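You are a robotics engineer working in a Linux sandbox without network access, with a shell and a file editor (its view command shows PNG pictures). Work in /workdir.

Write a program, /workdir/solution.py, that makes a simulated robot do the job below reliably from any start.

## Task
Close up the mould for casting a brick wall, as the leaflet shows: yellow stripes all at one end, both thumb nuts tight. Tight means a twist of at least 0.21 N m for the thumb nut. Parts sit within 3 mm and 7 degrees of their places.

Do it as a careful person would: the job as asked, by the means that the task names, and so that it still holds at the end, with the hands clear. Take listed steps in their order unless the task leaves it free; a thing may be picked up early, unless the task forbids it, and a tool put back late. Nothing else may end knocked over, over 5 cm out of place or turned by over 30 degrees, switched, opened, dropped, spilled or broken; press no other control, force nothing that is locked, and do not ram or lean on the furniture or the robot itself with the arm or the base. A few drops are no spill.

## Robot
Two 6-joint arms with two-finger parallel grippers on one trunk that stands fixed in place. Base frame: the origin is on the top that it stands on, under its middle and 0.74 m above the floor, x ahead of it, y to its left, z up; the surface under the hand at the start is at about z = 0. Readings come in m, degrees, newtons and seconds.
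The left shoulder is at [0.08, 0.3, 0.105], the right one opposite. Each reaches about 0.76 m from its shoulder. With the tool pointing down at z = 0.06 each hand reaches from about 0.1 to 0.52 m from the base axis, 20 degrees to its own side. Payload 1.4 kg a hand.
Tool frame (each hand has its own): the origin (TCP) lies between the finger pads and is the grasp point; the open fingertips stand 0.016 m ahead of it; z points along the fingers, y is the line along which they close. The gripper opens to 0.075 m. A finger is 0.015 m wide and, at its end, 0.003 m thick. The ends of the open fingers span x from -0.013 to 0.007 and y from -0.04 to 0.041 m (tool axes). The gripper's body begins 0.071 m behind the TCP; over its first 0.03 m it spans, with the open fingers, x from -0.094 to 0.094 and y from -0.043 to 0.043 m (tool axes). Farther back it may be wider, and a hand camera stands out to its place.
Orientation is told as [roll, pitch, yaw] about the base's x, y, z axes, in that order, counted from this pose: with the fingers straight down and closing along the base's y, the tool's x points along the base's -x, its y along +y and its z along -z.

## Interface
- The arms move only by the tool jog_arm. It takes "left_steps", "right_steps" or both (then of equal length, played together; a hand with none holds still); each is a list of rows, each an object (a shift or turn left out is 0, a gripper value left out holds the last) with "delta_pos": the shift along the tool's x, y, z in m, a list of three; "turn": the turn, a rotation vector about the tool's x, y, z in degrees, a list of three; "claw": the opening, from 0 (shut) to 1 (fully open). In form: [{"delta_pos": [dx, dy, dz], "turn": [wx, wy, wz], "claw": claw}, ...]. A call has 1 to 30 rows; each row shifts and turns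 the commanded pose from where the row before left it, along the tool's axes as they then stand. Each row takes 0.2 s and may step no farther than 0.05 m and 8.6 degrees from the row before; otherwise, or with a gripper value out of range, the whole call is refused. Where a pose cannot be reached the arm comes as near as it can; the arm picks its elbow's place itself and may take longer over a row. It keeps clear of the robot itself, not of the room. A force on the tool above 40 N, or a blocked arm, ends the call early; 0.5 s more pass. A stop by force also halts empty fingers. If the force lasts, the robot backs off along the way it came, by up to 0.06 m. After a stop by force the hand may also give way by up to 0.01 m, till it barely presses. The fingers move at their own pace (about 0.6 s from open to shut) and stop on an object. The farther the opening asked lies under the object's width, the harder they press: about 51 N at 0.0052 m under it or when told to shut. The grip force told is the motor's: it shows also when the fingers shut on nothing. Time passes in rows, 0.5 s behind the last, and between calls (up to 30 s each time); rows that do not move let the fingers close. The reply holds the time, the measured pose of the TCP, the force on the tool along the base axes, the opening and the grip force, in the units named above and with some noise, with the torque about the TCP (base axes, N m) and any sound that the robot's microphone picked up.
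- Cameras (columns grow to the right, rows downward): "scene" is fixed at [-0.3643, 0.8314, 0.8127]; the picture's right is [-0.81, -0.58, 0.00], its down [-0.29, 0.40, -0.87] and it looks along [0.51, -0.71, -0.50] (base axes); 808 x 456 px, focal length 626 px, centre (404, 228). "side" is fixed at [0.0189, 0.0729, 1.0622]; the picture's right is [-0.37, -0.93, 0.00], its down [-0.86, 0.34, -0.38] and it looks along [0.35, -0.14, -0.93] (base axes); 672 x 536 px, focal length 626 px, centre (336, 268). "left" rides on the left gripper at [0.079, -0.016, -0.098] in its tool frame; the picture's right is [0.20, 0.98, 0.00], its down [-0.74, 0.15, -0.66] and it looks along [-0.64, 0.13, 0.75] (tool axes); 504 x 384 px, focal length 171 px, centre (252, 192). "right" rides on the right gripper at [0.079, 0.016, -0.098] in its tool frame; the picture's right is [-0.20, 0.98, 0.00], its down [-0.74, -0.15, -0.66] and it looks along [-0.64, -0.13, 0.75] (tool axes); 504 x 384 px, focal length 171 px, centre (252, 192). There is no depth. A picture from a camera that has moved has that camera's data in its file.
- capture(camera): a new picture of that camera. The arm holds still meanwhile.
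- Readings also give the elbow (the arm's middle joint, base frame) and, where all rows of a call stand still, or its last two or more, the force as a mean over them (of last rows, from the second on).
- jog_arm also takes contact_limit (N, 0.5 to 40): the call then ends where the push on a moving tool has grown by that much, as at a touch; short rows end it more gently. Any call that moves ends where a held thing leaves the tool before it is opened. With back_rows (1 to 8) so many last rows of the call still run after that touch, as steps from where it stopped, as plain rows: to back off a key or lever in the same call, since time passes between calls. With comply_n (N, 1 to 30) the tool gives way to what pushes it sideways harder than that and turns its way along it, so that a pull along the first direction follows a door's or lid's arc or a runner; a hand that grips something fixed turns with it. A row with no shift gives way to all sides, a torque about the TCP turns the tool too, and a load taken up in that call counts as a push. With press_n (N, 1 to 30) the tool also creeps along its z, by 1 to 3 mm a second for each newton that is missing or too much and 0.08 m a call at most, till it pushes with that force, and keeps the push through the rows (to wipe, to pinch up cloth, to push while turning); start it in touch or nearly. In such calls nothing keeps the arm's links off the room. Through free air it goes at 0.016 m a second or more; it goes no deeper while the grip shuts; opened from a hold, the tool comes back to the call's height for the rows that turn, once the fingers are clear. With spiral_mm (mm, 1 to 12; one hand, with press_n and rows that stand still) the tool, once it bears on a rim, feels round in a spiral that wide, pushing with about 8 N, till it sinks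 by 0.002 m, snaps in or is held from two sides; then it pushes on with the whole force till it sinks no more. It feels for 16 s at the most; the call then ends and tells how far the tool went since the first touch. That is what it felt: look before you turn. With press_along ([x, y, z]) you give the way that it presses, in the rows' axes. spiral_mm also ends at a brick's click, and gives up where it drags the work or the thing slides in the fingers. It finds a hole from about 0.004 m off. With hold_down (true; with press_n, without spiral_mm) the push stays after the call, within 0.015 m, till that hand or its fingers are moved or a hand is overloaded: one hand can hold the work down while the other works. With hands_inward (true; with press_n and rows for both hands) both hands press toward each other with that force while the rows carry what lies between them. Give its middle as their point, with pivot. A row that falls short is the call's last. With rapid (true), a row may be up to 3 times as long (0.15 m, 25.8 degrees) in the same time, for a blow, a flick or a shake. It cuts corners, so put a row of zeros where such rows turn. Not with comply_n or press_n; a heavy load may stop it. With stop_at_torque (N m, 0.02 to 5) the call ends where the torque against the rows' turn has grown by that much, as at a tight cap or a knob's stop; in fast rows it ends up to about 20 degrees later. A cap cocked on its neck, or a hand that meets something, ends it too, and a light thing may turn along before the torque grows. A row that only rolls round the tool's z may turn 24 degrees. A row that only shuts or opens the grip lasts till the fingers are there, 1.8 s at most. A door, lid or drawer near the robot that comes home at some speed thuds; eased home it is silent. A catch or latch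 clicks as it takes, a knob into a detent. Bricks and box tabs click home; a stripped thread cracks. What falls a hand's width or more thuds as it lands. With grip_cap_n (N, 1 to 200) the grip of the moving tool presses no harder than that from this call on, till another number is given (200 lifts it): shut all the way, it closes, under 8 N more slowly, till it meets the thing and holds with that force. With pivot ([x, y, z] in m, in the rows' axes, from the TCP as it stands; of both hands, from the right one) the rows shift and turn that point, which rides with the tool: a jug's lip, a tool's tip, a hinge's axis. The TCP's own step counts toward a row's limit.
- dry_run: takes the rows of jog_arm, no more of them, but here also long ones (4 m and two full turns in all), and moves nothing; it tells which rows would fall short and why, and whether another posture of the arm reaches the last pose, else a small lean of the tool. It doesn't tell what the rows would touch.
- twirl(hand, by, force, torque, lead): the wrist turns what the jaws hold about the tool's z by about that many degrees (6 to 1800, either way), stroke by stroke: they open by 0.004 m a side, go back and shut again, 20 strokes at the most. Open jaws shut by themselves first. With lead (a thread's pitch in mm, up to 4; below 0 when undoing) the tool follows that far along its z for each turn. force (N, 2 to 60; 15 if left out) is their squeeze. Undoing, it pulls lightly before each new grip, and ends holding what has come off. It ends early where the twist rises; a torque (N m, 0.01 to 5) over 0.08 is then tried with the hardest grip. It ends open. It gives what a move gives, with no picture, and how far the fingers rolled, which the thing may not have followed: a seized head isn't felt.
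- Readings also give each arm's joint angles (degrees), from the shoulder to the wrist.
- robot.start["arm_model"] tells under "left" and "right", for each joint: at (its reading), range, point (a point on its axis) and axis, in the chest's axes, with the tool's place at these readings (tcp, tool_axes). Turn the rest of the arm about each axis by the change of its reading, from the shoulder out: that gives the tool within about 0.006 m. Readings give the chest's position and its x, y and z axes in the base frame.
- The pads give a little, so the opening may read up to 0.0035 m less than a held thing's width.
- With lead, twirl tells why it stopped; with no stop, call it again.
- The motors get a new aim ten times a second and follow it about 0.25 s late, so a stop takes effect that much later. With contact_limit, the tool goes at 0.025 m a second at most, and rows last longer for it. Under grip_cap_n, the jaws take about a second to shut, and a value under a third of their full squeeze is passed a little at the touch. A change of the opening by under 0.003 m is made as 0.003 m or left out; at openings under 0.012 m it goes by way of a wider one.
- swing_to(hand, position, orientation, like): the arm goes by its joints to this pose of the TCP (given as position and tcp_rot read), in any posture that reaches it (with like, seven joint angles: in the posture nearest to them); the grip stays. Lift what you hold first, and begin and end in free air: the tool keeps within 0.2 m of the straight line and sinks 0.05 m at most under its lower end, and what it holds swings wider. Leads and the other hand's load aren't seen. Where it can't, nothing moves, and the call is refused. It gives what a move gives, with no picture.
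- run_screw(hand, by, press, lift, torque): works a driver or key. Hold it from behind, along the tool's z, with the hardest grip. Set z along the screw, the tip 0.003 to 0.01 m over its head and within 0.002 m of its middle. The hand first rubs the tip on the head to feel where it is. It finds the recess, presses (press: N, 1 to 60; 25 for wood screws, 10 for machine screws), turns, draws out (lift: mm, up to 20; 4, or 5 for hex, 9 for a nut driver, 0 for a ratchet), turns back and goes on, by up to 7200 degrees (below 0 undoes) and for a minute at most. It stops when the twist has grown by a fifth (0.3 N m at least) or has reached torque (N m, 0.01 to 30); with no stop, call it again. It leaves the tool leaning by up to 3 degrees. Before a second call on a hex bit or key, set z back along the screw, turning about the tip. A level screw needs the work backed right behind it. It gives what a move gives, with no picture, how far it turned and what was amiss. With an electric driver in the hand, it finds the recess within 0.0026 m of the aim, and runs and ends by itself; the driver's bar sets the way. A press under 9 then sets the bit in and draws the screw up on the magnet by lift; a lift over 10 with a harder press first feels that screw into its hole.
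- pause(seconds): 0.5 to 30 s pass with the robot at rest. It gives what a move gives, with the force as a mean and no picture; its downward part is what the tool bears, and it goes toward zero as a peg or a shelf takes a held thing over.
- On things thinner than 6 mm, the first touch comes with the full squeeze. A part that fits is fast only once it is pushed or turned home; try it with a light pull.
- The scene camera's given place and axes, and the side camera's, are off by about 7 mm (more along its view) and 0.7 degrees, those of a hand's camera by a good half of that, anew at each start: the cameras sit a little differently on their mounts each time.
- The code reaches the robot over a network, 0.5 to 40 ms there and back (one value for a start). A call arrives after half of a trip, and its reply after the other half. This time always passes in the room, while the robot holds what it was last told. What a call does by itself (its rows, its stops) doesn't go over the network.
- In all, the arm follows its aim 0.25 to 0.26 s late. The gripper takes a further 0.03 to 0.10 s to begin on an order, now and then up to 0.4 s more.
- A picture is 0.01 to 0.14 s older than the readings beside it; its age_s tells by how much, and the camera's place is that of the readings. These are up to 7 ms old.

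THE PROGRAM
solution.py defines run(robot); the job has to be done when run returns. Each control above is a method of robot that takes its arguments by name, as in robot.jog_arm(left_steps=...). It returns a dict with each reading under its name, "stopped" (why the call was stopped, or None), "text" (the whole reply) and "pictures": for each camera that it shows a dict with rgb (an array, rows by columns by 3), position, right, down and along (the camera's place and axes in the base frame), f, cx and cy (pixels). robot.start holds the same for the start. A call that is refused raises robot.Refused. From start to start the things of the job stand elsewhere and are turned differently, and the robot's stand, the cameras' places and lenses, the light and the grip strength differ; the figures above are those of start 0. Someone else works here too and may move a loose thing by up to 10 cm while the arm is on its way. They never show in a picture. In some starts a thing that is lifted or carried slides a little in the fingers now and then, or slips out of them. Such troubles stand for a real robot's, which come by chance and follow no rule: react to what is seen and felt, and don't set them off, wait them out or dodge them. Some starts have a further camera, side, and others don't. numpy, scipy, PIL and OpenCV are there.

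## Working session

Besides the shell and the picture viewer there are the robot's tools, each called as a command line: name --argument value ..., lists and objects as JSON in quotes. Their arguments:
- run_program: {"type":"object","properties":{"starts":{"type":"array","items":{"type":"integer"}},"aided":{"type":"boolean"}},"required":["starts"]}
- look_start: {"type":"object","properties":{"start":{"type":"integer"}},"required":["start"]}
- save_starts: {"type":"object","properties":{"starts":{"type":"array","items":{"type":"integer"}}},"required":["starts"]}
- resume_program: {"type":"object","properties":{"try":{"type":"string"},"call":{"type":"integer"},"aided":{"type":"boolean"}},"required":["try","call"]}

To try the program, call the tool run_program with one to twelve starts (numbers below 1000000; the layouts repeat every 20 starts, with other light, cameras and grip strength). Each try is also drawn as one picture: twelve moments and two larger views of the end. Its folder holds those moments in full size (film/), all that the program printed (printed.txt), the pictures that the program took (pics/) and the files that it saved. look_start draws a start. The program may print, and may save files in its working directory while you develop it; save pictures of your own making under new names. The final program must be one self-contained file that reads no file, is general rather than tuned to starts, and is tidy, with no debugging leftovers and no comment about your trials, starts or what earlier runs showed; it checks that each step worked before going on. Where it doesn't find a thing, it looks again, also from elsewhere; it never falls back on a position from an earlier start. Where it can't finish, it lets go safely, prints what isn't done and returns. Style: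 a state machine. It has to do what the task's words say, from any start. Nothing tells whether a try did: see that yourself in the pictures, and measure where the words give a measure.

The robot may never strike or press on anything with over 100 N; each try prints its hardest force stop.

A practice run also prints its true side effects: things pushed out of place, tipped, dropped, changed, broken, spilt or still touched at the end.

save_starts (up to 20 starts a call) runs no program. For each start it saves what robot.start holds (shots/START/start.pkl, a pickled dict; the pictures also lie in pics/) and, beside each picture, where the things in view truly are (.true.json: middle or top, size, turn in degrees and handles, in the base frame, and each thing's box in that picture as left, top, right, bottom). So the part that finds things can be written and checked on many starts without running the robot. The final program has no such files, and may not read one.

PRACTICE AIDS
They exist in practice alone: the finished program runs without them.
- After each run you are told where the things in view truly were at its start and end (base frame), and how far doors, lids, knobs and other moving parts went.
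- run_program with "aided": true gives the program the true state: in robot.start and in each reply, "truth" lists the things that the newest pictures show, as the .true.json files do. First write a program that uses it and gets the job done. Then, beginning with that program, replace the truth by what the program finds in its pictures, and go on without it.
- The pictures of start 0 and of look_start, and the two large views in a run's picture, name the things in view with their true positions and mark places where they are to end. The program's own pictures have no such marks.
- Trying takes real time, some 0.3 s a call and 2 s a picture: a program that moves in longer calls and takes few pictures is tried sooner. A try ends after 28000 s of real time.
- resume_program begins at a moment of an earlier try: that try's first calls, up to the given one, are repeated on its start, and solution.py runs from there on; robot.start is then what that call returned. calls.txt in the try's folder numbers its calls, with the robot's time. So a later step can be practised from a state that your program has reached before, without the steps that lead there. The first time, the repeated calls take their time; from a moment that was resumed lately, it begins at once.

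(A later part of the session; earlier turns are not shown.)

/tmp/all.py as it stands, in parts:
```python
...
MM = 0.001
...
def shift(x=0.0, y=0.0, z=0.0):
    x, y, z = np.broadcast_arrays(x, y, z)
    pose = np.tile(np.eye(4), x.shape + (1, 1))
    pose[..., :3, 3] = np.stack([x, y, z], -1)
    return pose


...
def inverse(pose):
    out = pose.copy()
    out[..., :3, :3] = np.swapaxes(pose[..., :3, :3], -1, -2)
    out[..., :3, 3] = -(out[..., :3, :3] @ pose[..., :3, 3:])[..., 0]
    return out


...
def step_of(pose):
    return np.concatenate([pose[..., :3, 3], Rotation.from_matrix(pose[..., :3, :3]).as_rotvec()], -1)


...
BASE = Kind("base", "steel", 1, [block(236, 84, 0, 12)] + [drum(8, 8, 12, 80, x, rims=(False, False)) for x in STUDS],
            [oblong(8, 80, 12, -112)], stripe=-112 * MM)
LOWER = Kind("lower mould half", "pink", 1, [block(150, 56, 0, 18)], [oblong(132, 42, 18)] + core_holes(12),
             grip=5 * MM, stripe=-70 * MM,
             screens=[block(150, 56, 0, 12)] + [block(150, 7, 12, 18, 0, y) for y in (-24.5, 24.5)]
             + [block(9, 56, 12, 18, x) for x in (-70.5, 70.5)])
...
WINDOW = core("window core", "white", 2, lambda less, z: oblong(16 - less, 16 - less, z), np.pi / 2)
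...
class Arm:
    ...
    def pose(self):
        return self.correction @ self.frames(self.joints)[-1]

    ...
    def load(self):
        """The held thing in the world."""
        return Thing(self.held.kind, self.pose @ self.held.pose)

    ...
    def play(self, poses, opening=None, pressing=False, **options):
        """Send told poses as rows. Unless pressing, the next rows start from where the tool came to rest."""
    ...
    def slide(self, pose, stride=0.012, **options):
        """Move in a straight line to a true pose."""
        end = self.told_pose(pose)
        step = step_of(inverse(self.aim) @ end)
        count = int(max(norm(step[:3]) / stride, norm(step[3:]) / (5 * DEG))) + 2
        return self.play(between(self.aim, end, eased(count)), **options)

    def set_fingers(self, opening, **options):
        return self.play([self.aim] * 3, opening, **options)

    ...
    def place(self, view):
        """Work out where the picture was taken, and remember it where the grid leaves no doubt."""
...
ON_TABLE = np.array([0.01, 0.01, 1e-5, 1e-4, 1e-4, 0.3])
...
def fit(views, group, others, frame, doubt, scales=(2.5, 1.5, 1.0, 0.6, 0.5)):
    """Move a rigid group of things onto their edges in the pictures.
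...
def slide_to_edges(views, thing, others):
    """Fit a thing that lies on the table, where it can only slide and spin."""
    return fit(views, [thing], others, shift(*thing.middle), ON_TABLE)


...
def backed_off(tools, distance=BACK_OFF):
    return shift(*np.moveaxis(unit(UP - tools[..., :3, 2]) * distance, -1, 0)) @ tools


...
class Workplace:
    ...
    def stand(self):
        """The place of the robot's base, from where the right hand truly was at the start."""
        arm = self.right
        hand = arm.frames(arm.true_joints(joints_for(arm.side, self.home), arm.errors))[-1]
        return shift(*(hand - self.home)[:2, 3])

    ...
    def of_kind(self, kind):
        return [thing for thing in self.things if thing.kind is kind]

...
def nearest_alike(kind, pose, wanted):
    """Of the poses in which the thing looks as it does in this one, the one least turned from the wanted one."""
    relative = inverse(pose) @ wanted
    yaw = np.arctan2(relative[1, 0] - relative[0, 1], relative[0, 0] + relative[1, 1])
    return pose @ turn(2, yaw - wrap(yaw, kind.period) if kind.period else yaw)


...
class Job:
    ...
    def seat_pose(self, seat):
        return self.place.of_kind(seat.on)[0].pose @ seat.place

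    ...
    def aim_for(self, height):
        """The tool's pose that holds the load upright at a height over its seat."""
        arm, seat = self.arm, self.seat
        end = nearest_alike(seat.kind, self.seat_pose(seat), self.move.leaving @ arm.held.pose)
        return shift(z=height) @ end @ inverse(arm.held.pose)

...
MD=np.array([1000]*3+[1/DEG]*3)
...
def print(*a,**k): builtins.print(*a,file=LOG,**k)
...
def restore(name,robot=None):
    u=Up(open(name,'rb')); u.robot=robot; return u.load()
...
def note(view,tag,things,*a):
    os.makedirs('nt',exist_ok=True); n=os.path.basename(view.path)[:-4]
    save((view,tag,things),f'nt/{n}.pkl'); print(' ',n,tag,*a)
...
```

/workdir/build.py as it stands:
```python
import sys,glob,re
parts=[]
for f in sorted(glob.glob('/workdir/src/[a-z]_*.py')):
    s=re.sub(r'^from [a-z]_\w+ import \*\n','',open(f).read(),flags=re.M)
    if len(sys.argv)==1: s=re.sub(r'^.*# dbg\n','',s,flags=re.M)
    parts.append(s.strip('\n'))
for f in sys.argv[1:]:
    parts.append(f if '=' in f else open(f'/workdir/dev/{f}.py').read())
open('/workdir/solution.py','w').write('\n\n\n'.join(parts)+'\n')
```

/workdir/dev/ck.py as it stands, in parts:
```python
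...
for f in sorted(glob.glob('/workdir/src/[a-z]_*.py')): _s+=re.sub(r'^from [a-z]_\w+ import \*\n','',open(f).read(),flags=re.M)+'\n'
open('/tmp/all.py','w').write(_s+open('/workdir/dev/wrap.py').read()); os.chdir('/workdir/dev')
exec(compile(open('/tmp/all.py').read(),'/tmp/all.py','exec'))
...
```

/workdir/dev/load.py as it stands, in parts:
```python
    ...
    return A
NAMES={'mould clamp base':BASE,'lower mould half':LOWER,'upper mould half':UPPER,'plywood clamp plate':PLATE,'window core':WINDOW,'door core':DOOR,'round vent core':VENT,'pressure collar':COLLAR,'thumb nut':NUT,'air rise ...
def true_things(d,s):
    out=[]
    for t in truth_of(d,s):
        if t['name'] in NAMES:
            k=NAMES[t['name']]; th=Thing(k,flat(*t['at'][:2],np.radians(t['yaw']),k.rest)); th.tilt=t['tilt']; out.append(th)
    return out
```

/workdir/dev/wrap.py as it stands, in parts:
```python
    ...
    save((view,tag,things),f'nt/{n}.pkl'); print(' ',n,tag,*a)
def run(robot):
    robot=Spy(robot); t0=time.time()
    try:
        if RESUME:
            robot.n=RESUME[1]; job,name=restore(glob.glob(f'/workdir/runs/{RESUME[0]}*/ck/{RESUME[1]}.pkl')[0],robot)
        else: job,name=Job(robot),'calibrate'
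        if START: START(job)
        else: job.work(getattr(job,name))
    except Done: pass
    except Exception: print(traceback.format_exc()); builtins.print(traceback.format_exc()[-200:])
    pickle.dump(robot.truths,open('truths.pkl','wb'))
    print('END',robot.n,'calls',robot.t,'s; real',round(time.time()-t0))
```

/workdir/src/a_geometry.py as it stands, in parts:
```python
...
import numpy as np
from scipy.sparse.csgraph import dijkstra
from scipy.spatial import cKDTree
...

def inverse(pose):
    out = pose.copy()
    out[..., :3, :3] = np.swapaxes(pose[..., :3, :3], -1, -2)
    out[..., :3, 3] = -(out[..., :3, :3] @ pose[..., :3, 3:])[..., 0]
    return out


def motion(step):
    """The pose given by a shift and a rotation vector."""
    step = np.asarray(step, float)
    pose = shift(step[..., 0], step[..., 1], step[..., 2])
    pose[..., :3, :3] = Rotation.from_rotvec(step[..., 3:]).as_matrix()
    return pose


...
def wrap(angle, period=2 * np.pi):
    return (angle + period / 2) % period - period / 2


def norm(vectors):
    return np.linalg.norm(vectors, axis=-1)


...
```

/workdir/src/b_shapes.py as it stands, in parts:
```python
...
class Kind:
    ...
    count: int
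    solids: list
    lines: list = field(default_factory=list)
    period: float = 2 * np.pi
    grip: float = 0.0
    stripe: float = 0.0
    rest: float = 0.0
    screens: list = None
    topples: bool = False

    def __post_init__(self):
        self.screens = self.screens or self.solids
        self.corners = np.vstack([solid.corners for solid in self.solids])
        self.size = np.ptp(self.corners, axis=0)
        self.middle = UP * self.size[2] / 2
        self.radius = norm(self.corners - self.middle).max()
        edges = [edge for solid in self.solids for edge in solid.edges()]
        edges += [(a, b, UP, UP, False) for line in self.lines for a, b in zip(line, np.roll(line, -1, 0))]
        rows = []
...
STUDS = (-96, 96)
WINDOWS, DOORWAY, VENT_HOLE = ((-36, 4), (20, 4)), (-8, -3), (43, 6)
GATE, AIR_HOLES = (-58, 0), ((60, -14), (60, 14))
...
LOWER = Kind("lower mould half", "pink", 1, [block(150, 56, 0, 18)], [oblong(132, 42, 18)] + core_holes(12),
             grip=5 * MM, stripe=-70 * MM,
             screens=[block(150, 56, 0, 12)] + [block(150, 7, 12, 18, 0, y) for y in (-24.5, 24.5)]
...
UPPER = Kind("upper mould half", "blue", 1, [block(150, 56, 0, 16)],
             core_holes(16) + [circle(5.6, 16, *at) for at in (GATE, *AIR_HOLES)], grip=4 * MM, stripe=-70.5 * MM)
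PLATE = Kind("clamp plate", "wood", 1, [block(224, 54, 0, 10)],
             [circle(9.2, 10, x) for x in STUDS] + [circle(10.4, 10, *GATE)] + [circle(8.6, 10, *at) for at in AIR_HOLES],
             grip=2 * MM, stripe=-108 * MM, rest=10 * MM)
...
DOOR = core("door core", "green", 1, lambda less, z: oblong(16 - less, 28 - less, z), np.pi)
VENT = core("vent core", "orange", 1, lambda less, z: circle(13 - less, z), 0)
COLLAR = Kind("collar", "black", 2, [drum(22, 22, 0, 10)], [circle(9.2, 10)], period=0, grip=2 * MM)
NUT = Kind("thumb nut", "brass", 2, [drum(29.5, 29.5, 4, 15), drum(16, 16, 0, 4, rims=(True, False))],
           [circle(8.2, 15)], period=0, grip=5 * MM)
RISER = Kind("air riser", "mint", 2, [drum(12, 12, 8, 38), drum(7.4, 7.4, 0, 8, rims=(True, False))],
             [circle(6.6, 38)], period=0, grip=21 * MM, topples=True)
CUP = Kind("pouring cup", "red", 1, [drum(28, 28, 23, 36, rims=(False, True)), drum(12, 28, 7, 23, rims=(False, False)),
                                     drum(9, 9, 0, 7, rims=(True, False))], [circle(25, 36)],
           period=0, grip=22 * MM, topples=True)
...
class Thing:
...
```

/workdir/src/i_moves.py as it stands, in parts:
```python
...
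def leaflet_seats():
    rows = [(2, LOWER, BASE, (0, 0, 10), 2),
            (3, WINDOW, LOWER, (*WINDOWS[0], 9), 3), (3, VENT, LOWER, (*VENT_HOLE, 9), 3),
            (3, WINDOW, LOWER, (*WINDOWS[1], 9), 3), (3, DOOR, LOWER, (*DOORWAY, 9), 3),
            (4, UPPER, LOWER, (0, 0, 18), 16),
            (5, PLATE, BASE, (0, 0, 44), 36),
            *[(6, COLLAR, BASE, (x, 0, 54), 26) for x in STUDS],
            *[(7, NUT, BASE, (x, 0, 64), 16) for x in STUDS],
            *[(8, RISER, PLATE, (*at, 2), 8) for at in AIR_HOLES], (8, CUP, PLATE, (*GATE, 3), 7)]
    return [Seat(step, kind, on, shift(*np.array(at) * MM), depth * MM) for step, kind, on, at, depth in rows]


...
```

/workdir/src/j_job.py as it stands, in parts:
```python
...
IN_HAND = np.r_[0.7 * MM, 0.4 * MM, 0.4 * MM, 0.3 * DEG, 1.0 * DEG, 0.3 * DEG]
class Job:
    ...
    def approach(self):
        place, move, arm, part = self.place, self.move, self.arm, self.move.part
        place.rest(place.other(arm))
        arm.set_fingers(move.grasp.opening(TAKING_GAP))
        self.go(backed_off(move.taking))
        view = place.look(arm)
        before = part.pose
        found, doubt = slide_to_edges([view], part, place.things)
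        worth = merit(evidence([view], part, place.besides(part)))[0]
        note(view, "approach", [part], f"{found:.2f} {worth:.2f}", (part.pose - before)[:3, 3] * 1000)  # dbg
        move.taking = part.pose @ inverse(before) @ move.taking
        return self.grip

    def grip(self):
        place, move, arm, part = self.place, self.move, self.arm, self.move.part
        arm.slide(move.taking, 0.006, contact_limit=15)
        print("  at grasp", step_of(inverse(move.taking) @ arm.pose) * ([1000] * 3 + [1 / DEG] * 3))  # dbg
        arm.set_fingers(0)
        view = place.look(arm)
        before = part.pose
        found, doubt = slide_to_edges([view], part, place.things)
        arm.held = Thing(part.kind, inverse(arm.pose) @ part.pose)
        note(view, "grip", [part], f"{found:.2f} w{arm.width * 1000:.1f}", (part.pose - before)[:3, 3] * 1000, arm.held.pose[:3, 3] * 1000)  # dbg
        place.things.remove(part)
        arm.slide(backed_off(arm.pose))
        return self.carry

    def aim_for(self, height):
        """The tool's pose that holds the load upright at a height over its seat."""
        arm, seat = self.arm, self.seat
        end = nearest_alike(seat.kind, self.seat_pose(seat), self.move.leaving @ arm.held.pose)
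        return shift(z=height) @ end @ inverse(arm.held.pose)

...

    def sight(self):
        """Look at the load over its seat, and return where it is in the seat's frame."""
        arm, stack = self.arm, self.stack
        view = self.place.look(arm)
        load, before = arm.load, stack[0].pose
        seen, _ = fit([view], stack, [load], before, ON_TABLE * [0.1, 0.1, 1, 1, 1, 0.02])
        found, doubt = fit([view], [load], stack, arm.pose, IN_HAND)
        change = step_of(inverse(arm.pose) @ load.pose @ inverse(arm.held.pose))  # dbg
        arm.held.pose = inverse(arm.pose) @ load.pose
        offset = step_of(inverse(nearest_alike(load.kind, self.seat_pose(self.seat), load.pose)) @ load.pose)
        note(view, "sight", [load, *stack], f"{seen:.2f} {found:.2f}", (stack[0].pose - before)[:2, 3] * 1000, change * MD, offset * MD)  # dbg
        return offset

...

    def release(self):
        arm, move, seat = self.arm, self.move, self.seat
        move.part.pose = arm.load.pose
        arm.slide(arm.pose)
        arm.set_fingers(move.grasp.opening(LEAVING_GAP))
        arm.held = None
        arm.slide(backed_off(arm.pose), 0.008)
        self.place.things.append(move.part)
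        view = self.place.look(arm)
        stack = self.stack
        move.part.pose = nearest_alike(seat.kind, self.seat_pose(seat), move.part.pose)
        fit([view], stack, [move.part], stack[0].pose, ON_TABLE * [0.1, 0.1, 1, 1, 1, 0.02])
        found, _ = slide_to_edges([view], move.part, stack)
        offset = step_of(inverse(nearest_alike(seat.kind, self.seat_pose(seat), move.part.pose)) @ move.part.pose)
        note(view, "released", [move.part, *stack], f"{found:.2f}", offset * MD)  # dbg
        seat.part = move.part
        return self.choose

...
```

View /workdir/v/a.png

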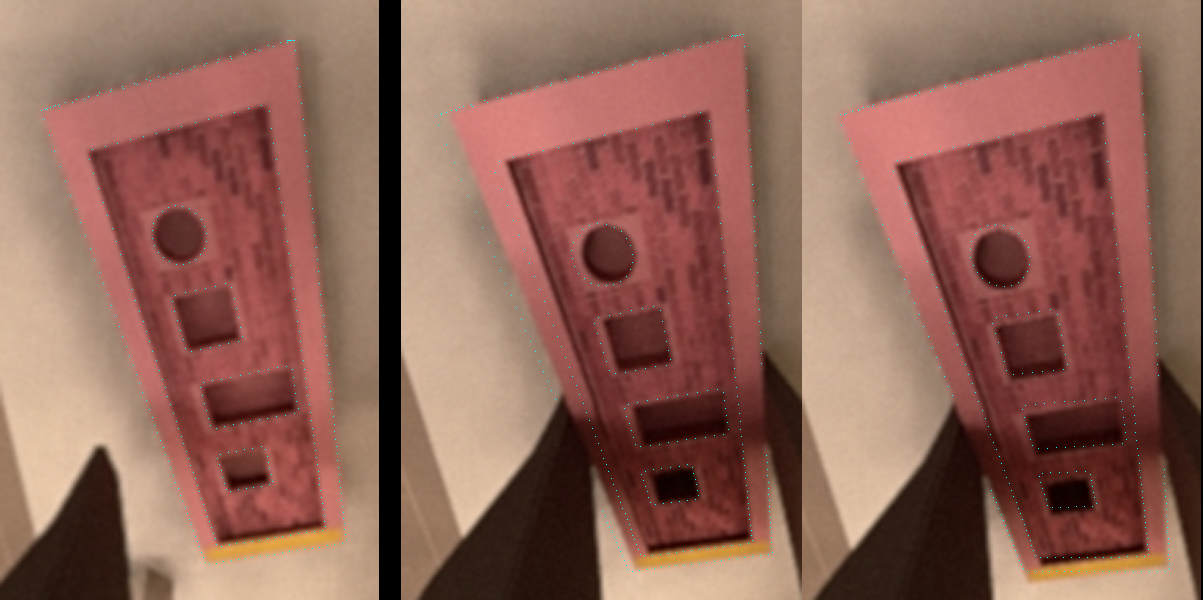

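```bash
cd /workdir; tail -3 runs/014*/calls.txt; cat > dev/x_spiral.py <<'E'
def START(j):
    a=j.arm; seat=j.seat
    j.place.of_kind(LOWER)[0].pose=j.place.of_kind(BASE)[0].pose@shift(z=.009)
    v,_,(t,)=restore(glob.glob('/workdir/runs/014*/nt/239.pkl')[0]); a.held.pose=inverse(v.pose@inverse(a.mount))@t.pose
    off=lambda:step_of(inverse(nearest_alike(WINDOW,j.seat_pose(seat),a.load.pose))@a.load.pose)*MD
    def look():
        v=j.place.look(a); st=j.stack; fit([v],st,[a.load],st[0].pose,ON_TABLE*[.1,.1,1,1,1,.02]); note(v,'x',[a.load,*st],off(),[(t['centre'],t['tilt'],t['foot_top_z']) for t in j.robot.truths[-1][1] if t['name'][:3]=='win'][:1])
    a.shots=2
    for dx,dy in ((0,0),(2,0),(0,-2),(-1.5,1.5),(3,2)):
        a.slide(j.aim_for(.008),.004); a.slide(shift(dx*MM,dy*MM)@j.aim_for(.004),.002); look()
        t=j.robot.t; a.play([a.aim]*3,press_n=5,spiral_mm=4); print(round(j.robot.t-t,1),a.reply['text'][:330].replace('\n',' ') if dx==dy==0 else a.reply['text'].split('\n')[0][:300],a.force); look()
E
python3 build.py wrap x_spiral 'RESUME=("014",260)'
```

```text
270 207.6 s capture
271 207.6 s capture
272 207.6 s capture
```

resume_program --try "014_start106" --call 260 --aided true

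```text
start 106: the program ran to its end; ended at 252 s after 21 calls; force stops 2, the hardest at 47 N; side effects: wm window0 is still touched; picture: runs/015_start106/film.png
truly, at the start (base frame, m): mould clamp base middle [0.293, -0.234, 0.04], turned -89.0 degrees; lower mould half middle [0.142, -0.079, 0.009], turned -74.0 degrees; window core middle [0.283, 0.003, 0.013], turned 30.0 degrees; door core middle [0.37, -0.138, 0.013], turned -11.0 degrees; window core middle [0.173, 0.033, 0.013], turned -41.0 degrees; round vent core middle [0.225, -0.223, 0.013], turned -146.0 degrees; upper mould half middle [0.435, 0.014, 0.008], turned -98.0 degrees; plywood clamp plate middle [0.43, -0.225, 0.015], turned -90.0 degrees; pressure collar middle [0.132, -0.381, 0.005], turned -165.0 degrees; pressure collar middle [0.195, -0.38, 0.005], turned -16.0 degrees; pouring cup middle [0.359, -0.44, 0.018], turned -17.0 degrees; air riser middle [0.219, -0.18, 0.019], turned -175.0 degrees; air riser middle [0.346, -0.485, 0.019], turned -70.0 degrees; thumb nut middle [0.293, -0.393, 0.008], turned -113.0 degrees; thumb nut middle [0.303, -0.466, 0.008], turned -24.0 degrees; slate roof middle [0.43, 0.235, 0.026], turned -90.0 degrees
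truly, at the end (base frame, m): mould clamp base middle [0.293, -0.234, 0.04], turned -89.0 degrees; lower mould half middle [0.292, -0.234, 0.018], turned -89.0 degrees; window core middle [0.296, -0.198, 0.027], turned 0.0 degrees; door core middle [0.37, -0.138, 0.013], turned -11.0 degrees; window core middle [0.173, 0.033, 0.013], turned -41.0 degrees; round vent core middle [0.225, -0.223, 0.013], turned -146.0 degrees; upper mould half middle [0.435, 0.014, 0.008], turned -98.0 degrees; plywood clamp plate middle [0.43, -0.225, 0.015], turned -90.0 degrees; pressure collar middle [0.132, -0.381, 0.005], turned -165.0 degrees; pressure collar middle [0.195, -0.38, 0.005], turned -16.0 degrees; pouring cup middle [0.359, -0.44, 0.018], turned -17.0 degrees; air riser middle [0.219, -0.18, 0.019], turned -175.0 degrees; air riser middle [0.346, -0.485, 0.019], turned -70.0 degrees; thumb nut middle [0.293, -0.393, 0.008], turned -113.0 degrees; thumb nut middle [0.303, -0.466, 0.008], turned -24.0 degrees; grooved timber post middle [0.26, 0.273, 0.041], turned -90.0 degrees
scipy.spatial.transform._rotation.Rotation.from_matrix
ValueError: Non-positive determinant (left-handed or null coordinate frame) in rotation matrix 0: [[0.0 0.0 0.0]
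 [0.0 0.0 0.0]
 [0.0 0.0 0.0]].
```

```bash
cd /workdir; cat runs/015*/log.txt
```

```text
  264 x [ 1.0 -0.3  4.1  0.2 -0.4  0.0] [([0.296, -0.198, 0.035], 0, [0.022, 0.047])]
18.8 time_s: 222.7 left_position: [0.2385, 0.3458, 0.168] left_tcp_rot: [-0.9, -3.1, 17.3] left_force: [0.7, 0.2, 0.7] left_mean force: [0.0, 0.07, -0.01] left_wrist_torque: [-0.01, -0.03, 0.05] left_grip_width: 0.0148 left_gripper_force: 0.0 left_joint angles: [-15.5, -11.5, 0.0, 104.6, 83.8, 89.2, 1.8] left_elbow: [0.0291, 0.291, 0 [ 0.3 -0.1  5.5]
  267 x [ 1.3  0.4 -4.0  0.3  0.1 -0.3] [([0.296, -0.198, 0.026], 0, [0.014, 0.039])]
  271 x [ 3.2  2.8  4.6 -0.1 -0.1  0.1] [([0.298, -0.198, 0.035], 0, [0.022, 0.047])]
   [stop] 272 jog_arm stopped in row 3 (right hand): it sank and bears again, or is held from two sides; the commanded pose is now the measured one
3.2 time_s: 228.3 [ 0.5 -0.0  3.3]
  274 x [ 1.6  7.6  1.8 -0.2  0.1  0.1] [([0.297, -0.198, 0.027], 0, [0.014, 0.039])]
   [stop] 275 jog_arm stopped in row 8 (right hand): the force on the tool passed its limit at 47 N (the readings are from after the stop); the commanded pose is now the measured one
   [stop] 276 jog_arm stopped in row 12 (right hand): the force on the tool passed its limit at 45 N (the readings are from after the stop); the commanded pose is now the measured one
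  278 x [ 0.0  0.0  0.1  2.9 -3.0  0.2] [([0.296, -0.198, 0.027], 2, [0.014, 0.04])]
17.4 time_s: 251.8 [ 0.8 -0.0  5.9]
Traceback (most recent call last):
  File "solution.py", line 1816, in run
    if START: START(job)
              ~~~~~^^^^^
  File "solution.py", line 1835, in START
    t=j.robot.t; a.play([a.aim]*3,press_n=5,spiral_mm=4); print(round(j.robot.t-t,1),a.reply['text'][:330].replace('\n',' ') if dx==dy==0 else a.reply['text'].split('\n')[0][:300],a.force); look()
                                                                                                                                                                                              ~~~~^^
  File "solution.py", line 1831, in look
    v=j.place.look(a); st=j.stack; fit([v],st,[a.load],st[0].pose,ON_TABLE*[.1,.1,1,1,1,.02]); note(v,'x',[a.load,*st],off(),[(t['centre'],t['tilt'],t['foot_top_z']) for t in j.robot.truths[-1][1] if t['name'][:3]=='win'][:1])
                                                                                                                       ~~~^^
  File "solution.py", line 1829, in <lambda>
    off=lambda:step_of(inverse(nearest_alike(WINDOW,j.seat_pose(seat),a.load.pose))@a.load.pose)*MD
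               ~~~~~~~^^^^^^^^^^^^^^^^^^^^^^^^^^^^^^^^^^^^^^^^^^^^^^^^^^^^^^^^^^^^^^^^^^^^^^^^^^
  File "solution.py", line 58, in step_of
    return np.concatenate([pose[..., :3, 3], Rotation.from_matrix(pose[..., :3, :3]).as_rotvec()], -1)
                                             ~~~~~~~~~~~~~~~~~~~~^^^^^^^^^^^^^^^^^^^
  File "scipy/spatial/transform/_rotation.pyx", line 1143, in scipy.spatial.transform._rotation.Rotation.from_matrix
ValueError: Non-positive determinant (left-handed or null coordinate frame) in rotation matrix 0: [[0.0 0.0 0.0]
 [0.0 0.0 0.0]
 [0.0 0.0 0.0]].

END 281 calls 251.8 s; real 61
```

```bash
cd /workdir; python3 - <<'E'
def sub(f,a,b,n=1):
    s=open(f).read(); assert a in s,(f,a); open(f,'w').write(s.replace(a,b,n))
f='src/a_geometry.py'
s=open(f).read(); a=s.index('def inverse'); b=s.index('def motion')
s=s[:a]+s[b:]
s=s.replace('from scipy.sparse','from numpy.linalg import inv as inverse\nfrom scipy.sparse')
open(f,'w').write(s)
f='src/b_shapes.py'
sub(f,"    topples: bool = False\n","    topples: bool = False\n    soft: bool = False\n")
sub(f,"grip=5 * MM, stripe=-70 * MM,","grip=5 * MM, stripe=-70 * MM, soft=True,")
sub(f,"for at in (GATE, *AIR_HOLES)], grip=4 * MM, stripe=-70.5 * MM)","for at in (GATE, *AIR_HOLES)],\n             grip=4 * MM, stripe=-70.5 * MM, soft=True)")
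f='src/i_moves.py'
s=open(f).read(); a=s.index('    rows = [(2'); b=s.index('    return [Seat')
s=s[:a]+'''    rows = [(2, LOWER, BASE, (0, 0, 9), 3),
            (3, WINDOW, LOWER, (*WINDOWS[0], 5), 7), (3, VENT, LOWER, (*VENT_HOLE, 5), 7),
            (3, WINDOW, LOWER, (*WINDOWS[1], 5), 7), (3, DOOR, LOWER, (*DOORWAY, 5), 7),
            (4, UPPER, LOWER, (0, 0, 18), 12),
            (5, PLATE, BASE, (0, 0, 43), 37),
            *[(6, COLLAR, BASE, (x, 0, 53), 27) for x in STUDS],
            *[(7, NUT, BASE, (x, 0, 63), 17) for x in STUDS],
            *[(8, RISER, PLATE, (*at, 2), 8) for at in AIR_HOLES], (8, CUP, PLATE, (*GATE, 3), 7)]
'''+s[b:]
open(f,'w').write(s)
f='src/j_job.py'
s=open(f).read(); a=s.index('    def grip'); b=s.index('    def aim_for')
s=s[:a]+'''    def grip(self):
        place, move, arm, part = self.place, self.move, self.arm, self.move.part
        arm.slide(move.taking, 0.006, contact_limit=15)
        print("  at grasp", step_of(inverse(move.taking) @ arm.pose) * MD)  # dbg
        arm.set_fingers(0, grip_cap_n=18 if part.kind.soft else 200)
        view = place.look(arm)
        before = part.pose
        squash = np.diag([1, min((arm.width + 0.3 * MM) / move.grasp.width, 1) if part.kind.soft else 1, 1, 1])
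        part.pose = part.pose @ squash
        found, doubt = slide_to_edges([view], part, place.things)
        arm.held = Thing(part.kind, inverse(arm.pose) @ part.pose @ inverse(squash))
        arm.squash = squash
        note(view, "grip", [part], f"{found:.2f} w{arm.width * 1000:.1f}", (part.pose - before)[:3, 3] * 1000, arm.held.pose[:3, 3] * 1000)  # dbg
        place.things.remove(part)
        arm.slide(backed_off(arm.pose))
        return self.carry

'''+s[b:]
a=s.index('    def sight'); b=s.index('    def release')
s=s[:a]+'''    def offset(self):
        """Where the load is in its seat's frame."""
        load = self.arm.load
        return step_of(inverse(nearest_alike(load.kind, self.seat_pose(self.seat), load.pose)) @ load.pose)

    def sight(self):
        """Look at the load over its seat."""
        arm, stack = self.arm, self.stack
        view = self.place.look(arm)
        load, before = arm.load, stack[0].pose
        seen, _ = fit([view], stack, [load], before, ON_TABLE * [0.1, 0.1, 1, 1, 1, 0.02])
        load.pose = load.pose @ arm.squash
        found, doubt = fit([view], [load], stack, arm.pose, IN_HAND)
        change = step_of(inverse(arm.pose) @ load.pose @ inverse(arm.squash) @ inverse(arm.held.pose))  # dbg
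        note(view, "sight", [load, *stack], f"{seen:.2f} {found:.2f}", (stack[0].pose - before)[:2, 3] * 1000, change * MD, self.offset() * MD, truth(self, arm.load))  # dbg

    def align(self):
        arm, seat = self.arm, self.seat
        self.sight()
        for _ in range(2):
            arm.slide(self.aim_for(seat.depth + 3 * MM), 0.004)
            self.sight()
            offset = self.offset()
            if norm(offset[:2]) + abs(offset[5]) * seat.kind.size[0] / 2 < 0.7 * MM:
                break
        return self.insert

    def insert(self):
        arm, seat = self.arm, self.seat
        arm.slide(self.aim_for(seat.depth - 4 * MM), 0.002, pressing=True)
        print("  first", self.offset() * MD, arm.force)  # dbg
        if self.offset()[2] > seat.depth - 1.5 * MM:
            arm.play([arm.aim] * 3, press_n=5, spiral_mm=4, press_along=list(-arm.pose[2, :3]))
            print("  spiral", self.offset() * MD, arm.force)  # dbg
        if self.offset()[2] > seat.depth - 1.5 * MM:
            self.sight()  # dbg
            arm.slide(shift(z=4 * MM) @ arm.pose, 0.002)
            seat.troubles += 1
            return self.align if seat.troubles < 3 else None
        for _ in range(8):
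            before = self.offset()[2]
            arm.slide(shift(z=-min(before + 2 * MM, 6 * MM)) @ arm.pose, 0.002, pressing=True)
            print("  down", self.offset() * MD, arm.force)  # dbg
            if before - self.offset()[2] < 2 * MM or self.offset()[2] < 0.5 * MM:
                break
        self.sight()  # dbg
        return self.release

'''+s[b:]
s=s.replace('''f"{found:.2f}", offset * MD)  # dbg''','''f"{found:.2f}", offset * MD, truth(self, move.part))  # dbg''')
s=s.replace('''(part.pose - before)[:3, 3] * 1000)  # dbg''','''(part.pose - before)[:3, 3] * 1000, truth(self, part))  # dbg''')
open(f,'w').write(s)
f='dev/wrap.py'
sub(f,'def run(robot):','''NAMES={'mould clamp base':BASE,'lower mould half':LOWER,'upper mould half':UPPER,'plywood clamp plate':PLATE,'window core':WINDOW,'door core':DOOR,'round vent core':VENT,'pressure collar':COLLAR,'thumb nut':NUT,'air riser':RISER,'pouring cup':CUP}
def truth(job,thing):
    if not job.robot.truths: return ''
    o=np.round((-job.place.stand[:3,3]-[.235,.185,0])/.05)*.05*[1,1,0]+[.235,.185,0]
    L=[t for t in job.robot.truths[-1][1] if NAMES.get(t['name']) is thing.kind]
    if not L: return '-'
    t=min(L,key=lambda t:norm(t['centre']-o-thing.middle))
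    return f"T{(t['centre']-o-thing.middle)*1000} {t['tilt']}"
def run(robot):''')
E
python3 build.py wrap 'STOP=lambda j,s: s=="choose" and j.seats[8].part'
```

```text
(no output)
```

run_program --starts '[106,101]' --aided true

```text
start 106: the program ran to its end; ended at 271 s after 217 calls; force stops 0; side effects: wm window0 is still touched; picture: runs/016_start106/film.png
truly, at the start (base frame, m): mould clamp base middle [0.293, -0.234, 0.04], turned -89.0 degrees; lower mould half middle [0.142, -0.079, 0.009], turned -74.0 degrees; window core middle [0.283, 0.003, 0.013], turned 30.0 degrees; door core middle [0.37, -0.138, 0.013], turned -11.0 degrees; window core middle [0.173, 0.033, 0.013], turned -41.0 degrees; round vent core middle [0.225, -0.223, 0.013], turned -146.0 degrees; upper mould half middle [0.435, 0.014, 0.008], turned -98.0 degrees; plywood clamp plate middle [0.43, -0.225, 0.015], turned -90.0 degrees; pressure collar middle [0.132, -0.381, 0.005], turned -165.0 degrees; pressure collar middle [0.195, -0.38, 0.005], turned -16.0 degrees; pouring cup middle [0.359, -0.44, 0.018], turned -17.0 degrees; air riser middle [0.219, -0.18, 0.019], turned -175.0 degrees; air riser middle [0.346, -0.485, 0.019], turned -70.0 degrees; thumb nut middle [0.293, -0.393, 0.008], turned -113.0 degrees; thumb nut middle [0.303, -0.466, 0.008], turned -24.0 degrees; slate roof middle [0.43, 0.235, 0.026], turned -90.0 degrees
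truly, at the end (base frame, m): mould clamp base middle [0.293, -0.234, 0.04], turned -89.0 degrees; lower mould half middle [0.293, -0.234, 0.018], turned -89.0 degrees; window core middle [0.299, -0.203, 0.035], turned -6.0 degrees; door core middle [0.37, -0.138, 0.013], turned -11.0 degrees; window core middle [0.173, 0.033, 0.013], turned -41.0 degrees; round vent core middle [0.225, -0.223, 0.013], turned -146.0 degrees; upper mould half middle [0.435, 0.014, 0.008], turned -98.0 degrees; plywood clamp plate middle [0.43, -0.225, 0.015], turned -90.0 degrees; pressure collar middle [0.132, -0.381, 0.005], turned -165.0 degrees; pressure collar middle [0.195, -0.38, 0.005], turned -16.0 degrees; pouring cup middle [0.359, -0.44, 0.018], turned -17.0 degrees; air riser middle [0.219, -0.18, 0.019], turned -175.0 degrees; air riser middle [0.346, -0.485, 0.019], turned -70.0 degrees; thumb nut middle [0.293, -0.393, 0.008], turned -113.0 degrees; thumb nut middle [0.303, -0.466, 0.008], turned -24.0 degrees; grooved timber post middle [0.26, 0.273, 0.041], turned -90.0 degrees

start 101: the program ran to its end; ended at 249 s after 137 calls; force stops 0; side effects: none; picture: runs/016_start101/film.png
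truly, at the start (base frame, m): mould clamp base middle [0.308, -0.109, 0.04], turned -85.0 degrees; lower mould half middle [0.264, 0.063, 0.009], turned 177.0 degrees; window core middle [0.124, -0.094, 0.013], turned -8.0 degrees; door core middle [0.089, 0.099, 0.013], turned 150.0 degrees; window core middle [0.271, 0.216, 0.013], turned -81.0 degrees; round vent core middle [0.308, 0.144, 0.013], turned -50.0 degrees; upper mould half middle [0.457, 0.1, 0.008], turned -68.0 degrees; plywood clamp plate middle [0.43, -0.125, 0.015], turned -90.0 degrees; pressure collar middle [0.205, -0.066, 0.005], turned 132.0 degrees; pressure collar middle [0.138, -0.216, 0.005], turned 129.0 degrees; pouring cup middle [0.495, -0.036, 0.018], turned 127.0 degrees; air riser middle [0.475, -0.363, 0.019], turned 119.0 degrees; air riser middle [0.368, -0.338, 0.019], turned 135.0 degrees; thumb nut middle [0.31, -0.275, 0.008], turned 89.0 degrees; thumb nut middle [0.293, -0.417, 0.008], turned -100.0 degrees; slate roof middle [0.43, 0.335, 0.026], turned -90.0 degrees
truly, at the end (base frame, m): mould clamp base middle [0.308, -0.109, 0.04], turned -85.0 degrees; lower mould half middle [0.308, -0.109, 0.018], turned -85.0 degrees; window core middle [0.309, -0.072, 0.027], turned -84.0 degrees; door core middle [0.089, 0.099, 0.013], turned 150.0 degrees; window core middle [0.271, 0.216, 0.013], turned -81.0 degrees; round vent core middle [0.319, -0.151, 0.027], turned 128.0 degrees; upper mould half middle [0.457, 0.1, 0.008], turned -68.0 degrees; plywood clamp plate middle [0.43, -0.125, 0.015], turned -90.0 degrees; pressure collar middle [0.205, -0.066, 0.005], turned 132.0 degrees; pressure collar middle [0.138, -0.216, 0.005], turned 129.0 degrees; pouring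 cup middle [0.495, -0.036, 0.018], turned 127.0 degrees; air riser middle [0.475, -0.363, 0.019], turned 119.0 degrees; air riser middle [0.368, -0.338, 0.019], turned 135.0 degrees; thumb nut middle [0.31, -0.275, 0.008], turned 89.0 degrees; thumb nut middle [0.293, -0.417, 0.008], turned -100.0 degrees; grooved timber post middle [0.26, 0.325, 0.041], turned -90.0 degrees
         ~~~~~~~~^^^^^^^^^^^^^^^^^^^
  File "solution.py", line 1756, in work
    state = state()
  File "solution.py", line 1639, in choose
    raise Trouble("no grasp")
<run_path>.Trouble: no grasp
```

```bash
cd /workdir; cat > dev/lg.sh <<'E'
#!/bin/bash
# usage: lg.sh run [grep pattern]
for d in /workdir/runs/$1*; do echo "## $(basename $d)"; grep -v '^\[[0-9]* [0-9]*s\]\|^    \|^  File' $d/log.txt | sed 's/  */ /g; s/\[ /[/g; s/-0\.0/0/g; s/\b0\.0\b/0/g; s/\b0\././g' | grep -E "${2:-.}" | cut -c1-${W:-170}; done
E
chmod +x dev/lg.sh; dev/lg.sh 016; grep stop runs/016*/log.txt | cut -c1-220
```

```text
## 016_start101
grain right .444648 1
grain left .7480582 1
missing []
== lower mould half right .6 lean 8
 77 approach .97 1.41 [0 -.1 0] T[.4 -.3 0] 0
 at grasp [-.2 1.1 0 .2 .1 .1]
 80 grip .93 w54.5 [.2 .4 0] [.9 .3 21.0]
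 83 sight .95 .90 [.3 -.6] [-.2 -.8 .7 -.3 -.2 0] [.7 -4.2 35.6 .2 -.2 -.3] T[.6 -.3 -.6] 0
 85 sight .92 .90 [0 .3] [-.2 -.6 .8 -.3 -.2 .1] [-.6 1.2 6.8 -.2 0 .1] T[.3 -.4 .2] 1
 87 sight .92 .89 [-.2 .1] [-.2 -.6 .4 -.4 -.3 0] [.9 -.1 4.2 -.4 -.1 0] T[.6 0 -.2] 1
 first [-.4 .2 .7 0 .1 .1] [.6 -.2 -.6]
 down [-.8 0 -.4 .1 .3 .2] [1.1 .4 3.3]
 90 sight .93 .91 [0 .1] [-.3 -.5 .6 -.3 .1 .1] [.3 .7 .1 .2 .3 0] T[.9 -.6 -.1] 0
 94 released .95 [-.3 -.2 0 0 0 -.1] T[-.2 -.7 0] 0
== window core right 1.0 lean 0
 97 approach .79 .52 [.3 0 0] T[-.2 -1.1 .5] 0
 at grasp [1.9 .7 -1.7 -.1 .1 .4]
 100 grip .80 w15.0 [.4 0 0] [-3.8 -.6 29.1]
 103 sight .93 .80 [-.1 .1] [-.1 .5 .2 0 -.7 0] [.3 .5 29.7 .2 .1 .3] T[-.3 .2 -.2] 0
 105 sight .95 .67 [0 -.1] [0 .2 .1 -.1 -1.3 0] [1.4 -.8 10.3 .1 -.1 0] T[-.2 .4 -.8] 0
 107 sight .94 .68 [0 0] [-.2 .1 0 0 -.6 0] [.4 .6 9.6 .1 -.1 0] T[-.5 .3 -.1] 0
 first [-.2 -.4 6.6 .2 0 0] [1.7 0 8.4]
 [stop] 109 jog_arm stopped in row 3 (right hand): it sank and bears again, or is held from two sides; the commanded pose is now the measured one
 spiral [.6 -.8 .6 -.6 -.5 -.1] [-.2 -1.1 4.4]
 down [.9 -.4 .2 -.6 -.5 -.2] [.9 .3 4.7]
 111 sight .92 .79 [-.1 .1] [-.3 .9 .1 0 .1 0] [.6 -.4 .3 -.6 -.5 -.2] T[.4 .4 .2] 1
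 115 released .69 [-.2 -.1 0 0 0 .9] T[-.5 -.3 .5] 0
== vent core right 2.2 lean 15
 118 approach .72 1.04 [-.3 -.5 0] T[.2 0 .5] 0
 at grasp [-.2 .7 -.3 .2 -.1 .4]
 121 grip .79 w11.5 [1.2 .5 0] [-5.0 .3 27.5]
 125 sight .97 .75 [0 .1] [-.3 -.1 0 0 -.3 0] [.9 -1.5 27.8 -.5 -.1 0] T[.3 .1 -.2] 0
 127 sight .97 .83 [0 0] [-.2 -.4 -.1 .1 1.9 0] [1.2 .8 11.6 -.2 -.1 0] T[-.1 -.6 -.1] 0
 129 sight .97 .77 [0 0] [-.1 .1 .1 0 -.8 0] [.1 1.4 9.6 .3 .1 0] T[.8 -.4 0] 0
 first [-1.1 1.9 6.5 .7 .2 0] [-2.3 .5 6.4]
 [stop] 131 jog_arm stopped in row 3 (right hand): it sank and bears again, or is held from two sides; the commanded pose is now the measured one
 spiral [-.1 1.8 0 .9 .4 0] [-.8 1.9 5.5]
 down [-.3 1.7 -.4 .9 .4 0] [.2 1.4 4.3]
 133 sight .97 .75 [.1 -.1] [0 -.2 0 0 .1 0] [.2 .6 -.2 .9 .4 0] T[1.1 -.2 .7] 1
 137 released .70 [-.4 .6 0 0 0 0] T[.4 -.4 .5] 0
== window core left inf lean 82
Traceback (most recent call last):
<run_path>.Trouble: no grasp
END 137 calls 249.4 s; real 210
## 016_start106
grain right 1.6871864 3
grain left .7527518 1
 confirm window core [-62.1 -52.0 12.5] .45 .58
missing ['window core']
== lower mould half right .1 lean 0
 133 approach .93 1.41 [.1 .1 0] T[.4 -.2 0] 0
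 at grasp [-.7 .2 .5 .1 0 -.3]
 138 grip .88 w54.5 [.1 -.1 0] [0 -.2 20.5]
 143 sight .89 .87 [0 -1.2] [0 -.2 .2 0 -.1 .1] [.7 -2.4 33.1 -.3 .5 -.2] T[.5 -.7 -.1] 0
 147 sight .96 .84 [.1 .7] [-.2 -.4 .8 -.1 -.3 .1] [.4 -.1 7.3 -.1 .2 -.2] T[.1 .2 -.3] 0
 first [.3 0 -.3 0 0 -.2] [0 1.9 5.8]
 down [.6 -.1 -.5 -.1 0 -.3] [1.9 2.2 9.3]
 152 sight .96 .87 [0 .5] [-.1 -.2 1.0 -.1 -.2 .1] [.3 0 .3 -.1 .1 -.1] T[0 -.4 -.3] 0
 158 released .90 [.7 .4 0 0 0 -.2] T[-.4 -.3 0] 0
== window core right .9 lean 0
 163 approach .52 .69 [-.1 -.1 0] T[0 -.6 .5] 0
 at grasp [.4 -.9 .2 0 0 .5]
 168 grip .59 w15.1 [.7 -1.3 0] [-1.4 -.3 27.6]
 173 sight .82 .70 [-.4 -.2] [-.3 -.2 -.1 0 .3 0] [-.6 -.9 30.1 0 -.1 .2] T[.1 -1.2 -.6] 1
 177 sight .84 .74 [0 -.1] [-.2 -.3 0 0 -.6 0] [.2 .5 9.9 -.1 -.2 .1] T[.3 -.5 -.4] 0
 first [-.2 -.4 6.4 .3 .3 0] [2.0 1.0 12.2]
 spiral [-.2 -.1 6.7 .7 -.1 -.6] [.9 .1 6.0]
 182 sight .83 .64 [0 0] [-.1 -.3 0 0 .1 0] [-.2 1.0 7.0 .7 -.2 -.4] T[-.3 -.8 -.5] 1
 186 sight .83 .62 [0 .1] [-.3 -.1 0 0 .3 0] [-1.8 .1 8.4 .6 .3 -.1] T[.2 -1.1 .1] 0
 190 sight .84 .72 [0 -.1] [-.5 -.1 -.1 0 -.3 0] [.1 -1.4 10.1 0 -.1 -.2] T[.4 -.6 .4] 0
 194 sight .83 .74 [0 0] [-.2 -.1 0 0 -.3 .1] [.4 .2 9.9 -.2 .1 0] T[.1 -1.2 -.4] 0
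 first [-.2 .5 6.8 -.1 .1 -.1] [1.4 0 6.4]
 spiral [.2 -.4 6.4 .2 .4 .1] [.5 .2 5.8]
 199 sight .81 .69 [0 0] [-.4 0 -.1 0 .2 0] [-.6 .8 6.6 .3 .4 .5] T[0 -.7 -.1] 0
 203 sight .82 .78 [0 -.1] [0 0 -.2 0 2.6 0] [.2 1.3 8.3 .2 .3 .3] T[.2 -1.1 .2] 0
 207 sight .84 .76 [0 .1] [-.4 -.4 -.1 0 -.6 0] [-.1 .9 9.4 .3 -.1 .1] T[-.4 -.8 .1] 0
 211 sight .82 .71 [0 -.1] [-.5 -.2 -.1 0 0 0] [.4 -2.0 10.3 -.5 -.1 0] T[.1 -1.0 .2] 1
 first [.3 -1.4 6.7 -.2 0 .1] [1.6 -.2 12.0]
 spiral [.8 -1.8 7.6 .9 .6 -1.1] [.6 -.1 5.9]
 216 sight .81 .69 [-.1 0] [-.2 -.2 0 0 -1.0 0] [.4 -.8 8.3 1.2 .6 -1.0] T[-.1 -.9 .2] 1
END 217 calls 270.9 s; real 268
runs/016_start101/log.txt:   [stop] 109 jog_arm stopped in row 3 (right hand): it sank and bears again, or is held from two sides; the commanded pose is now the measured one
runs/016_start101/log.txt:   [stop] 131 jog_arm stopped in row 3 (right hand): it sank and bears again, or is held from two sides; the commanded pose is now the measured one
```

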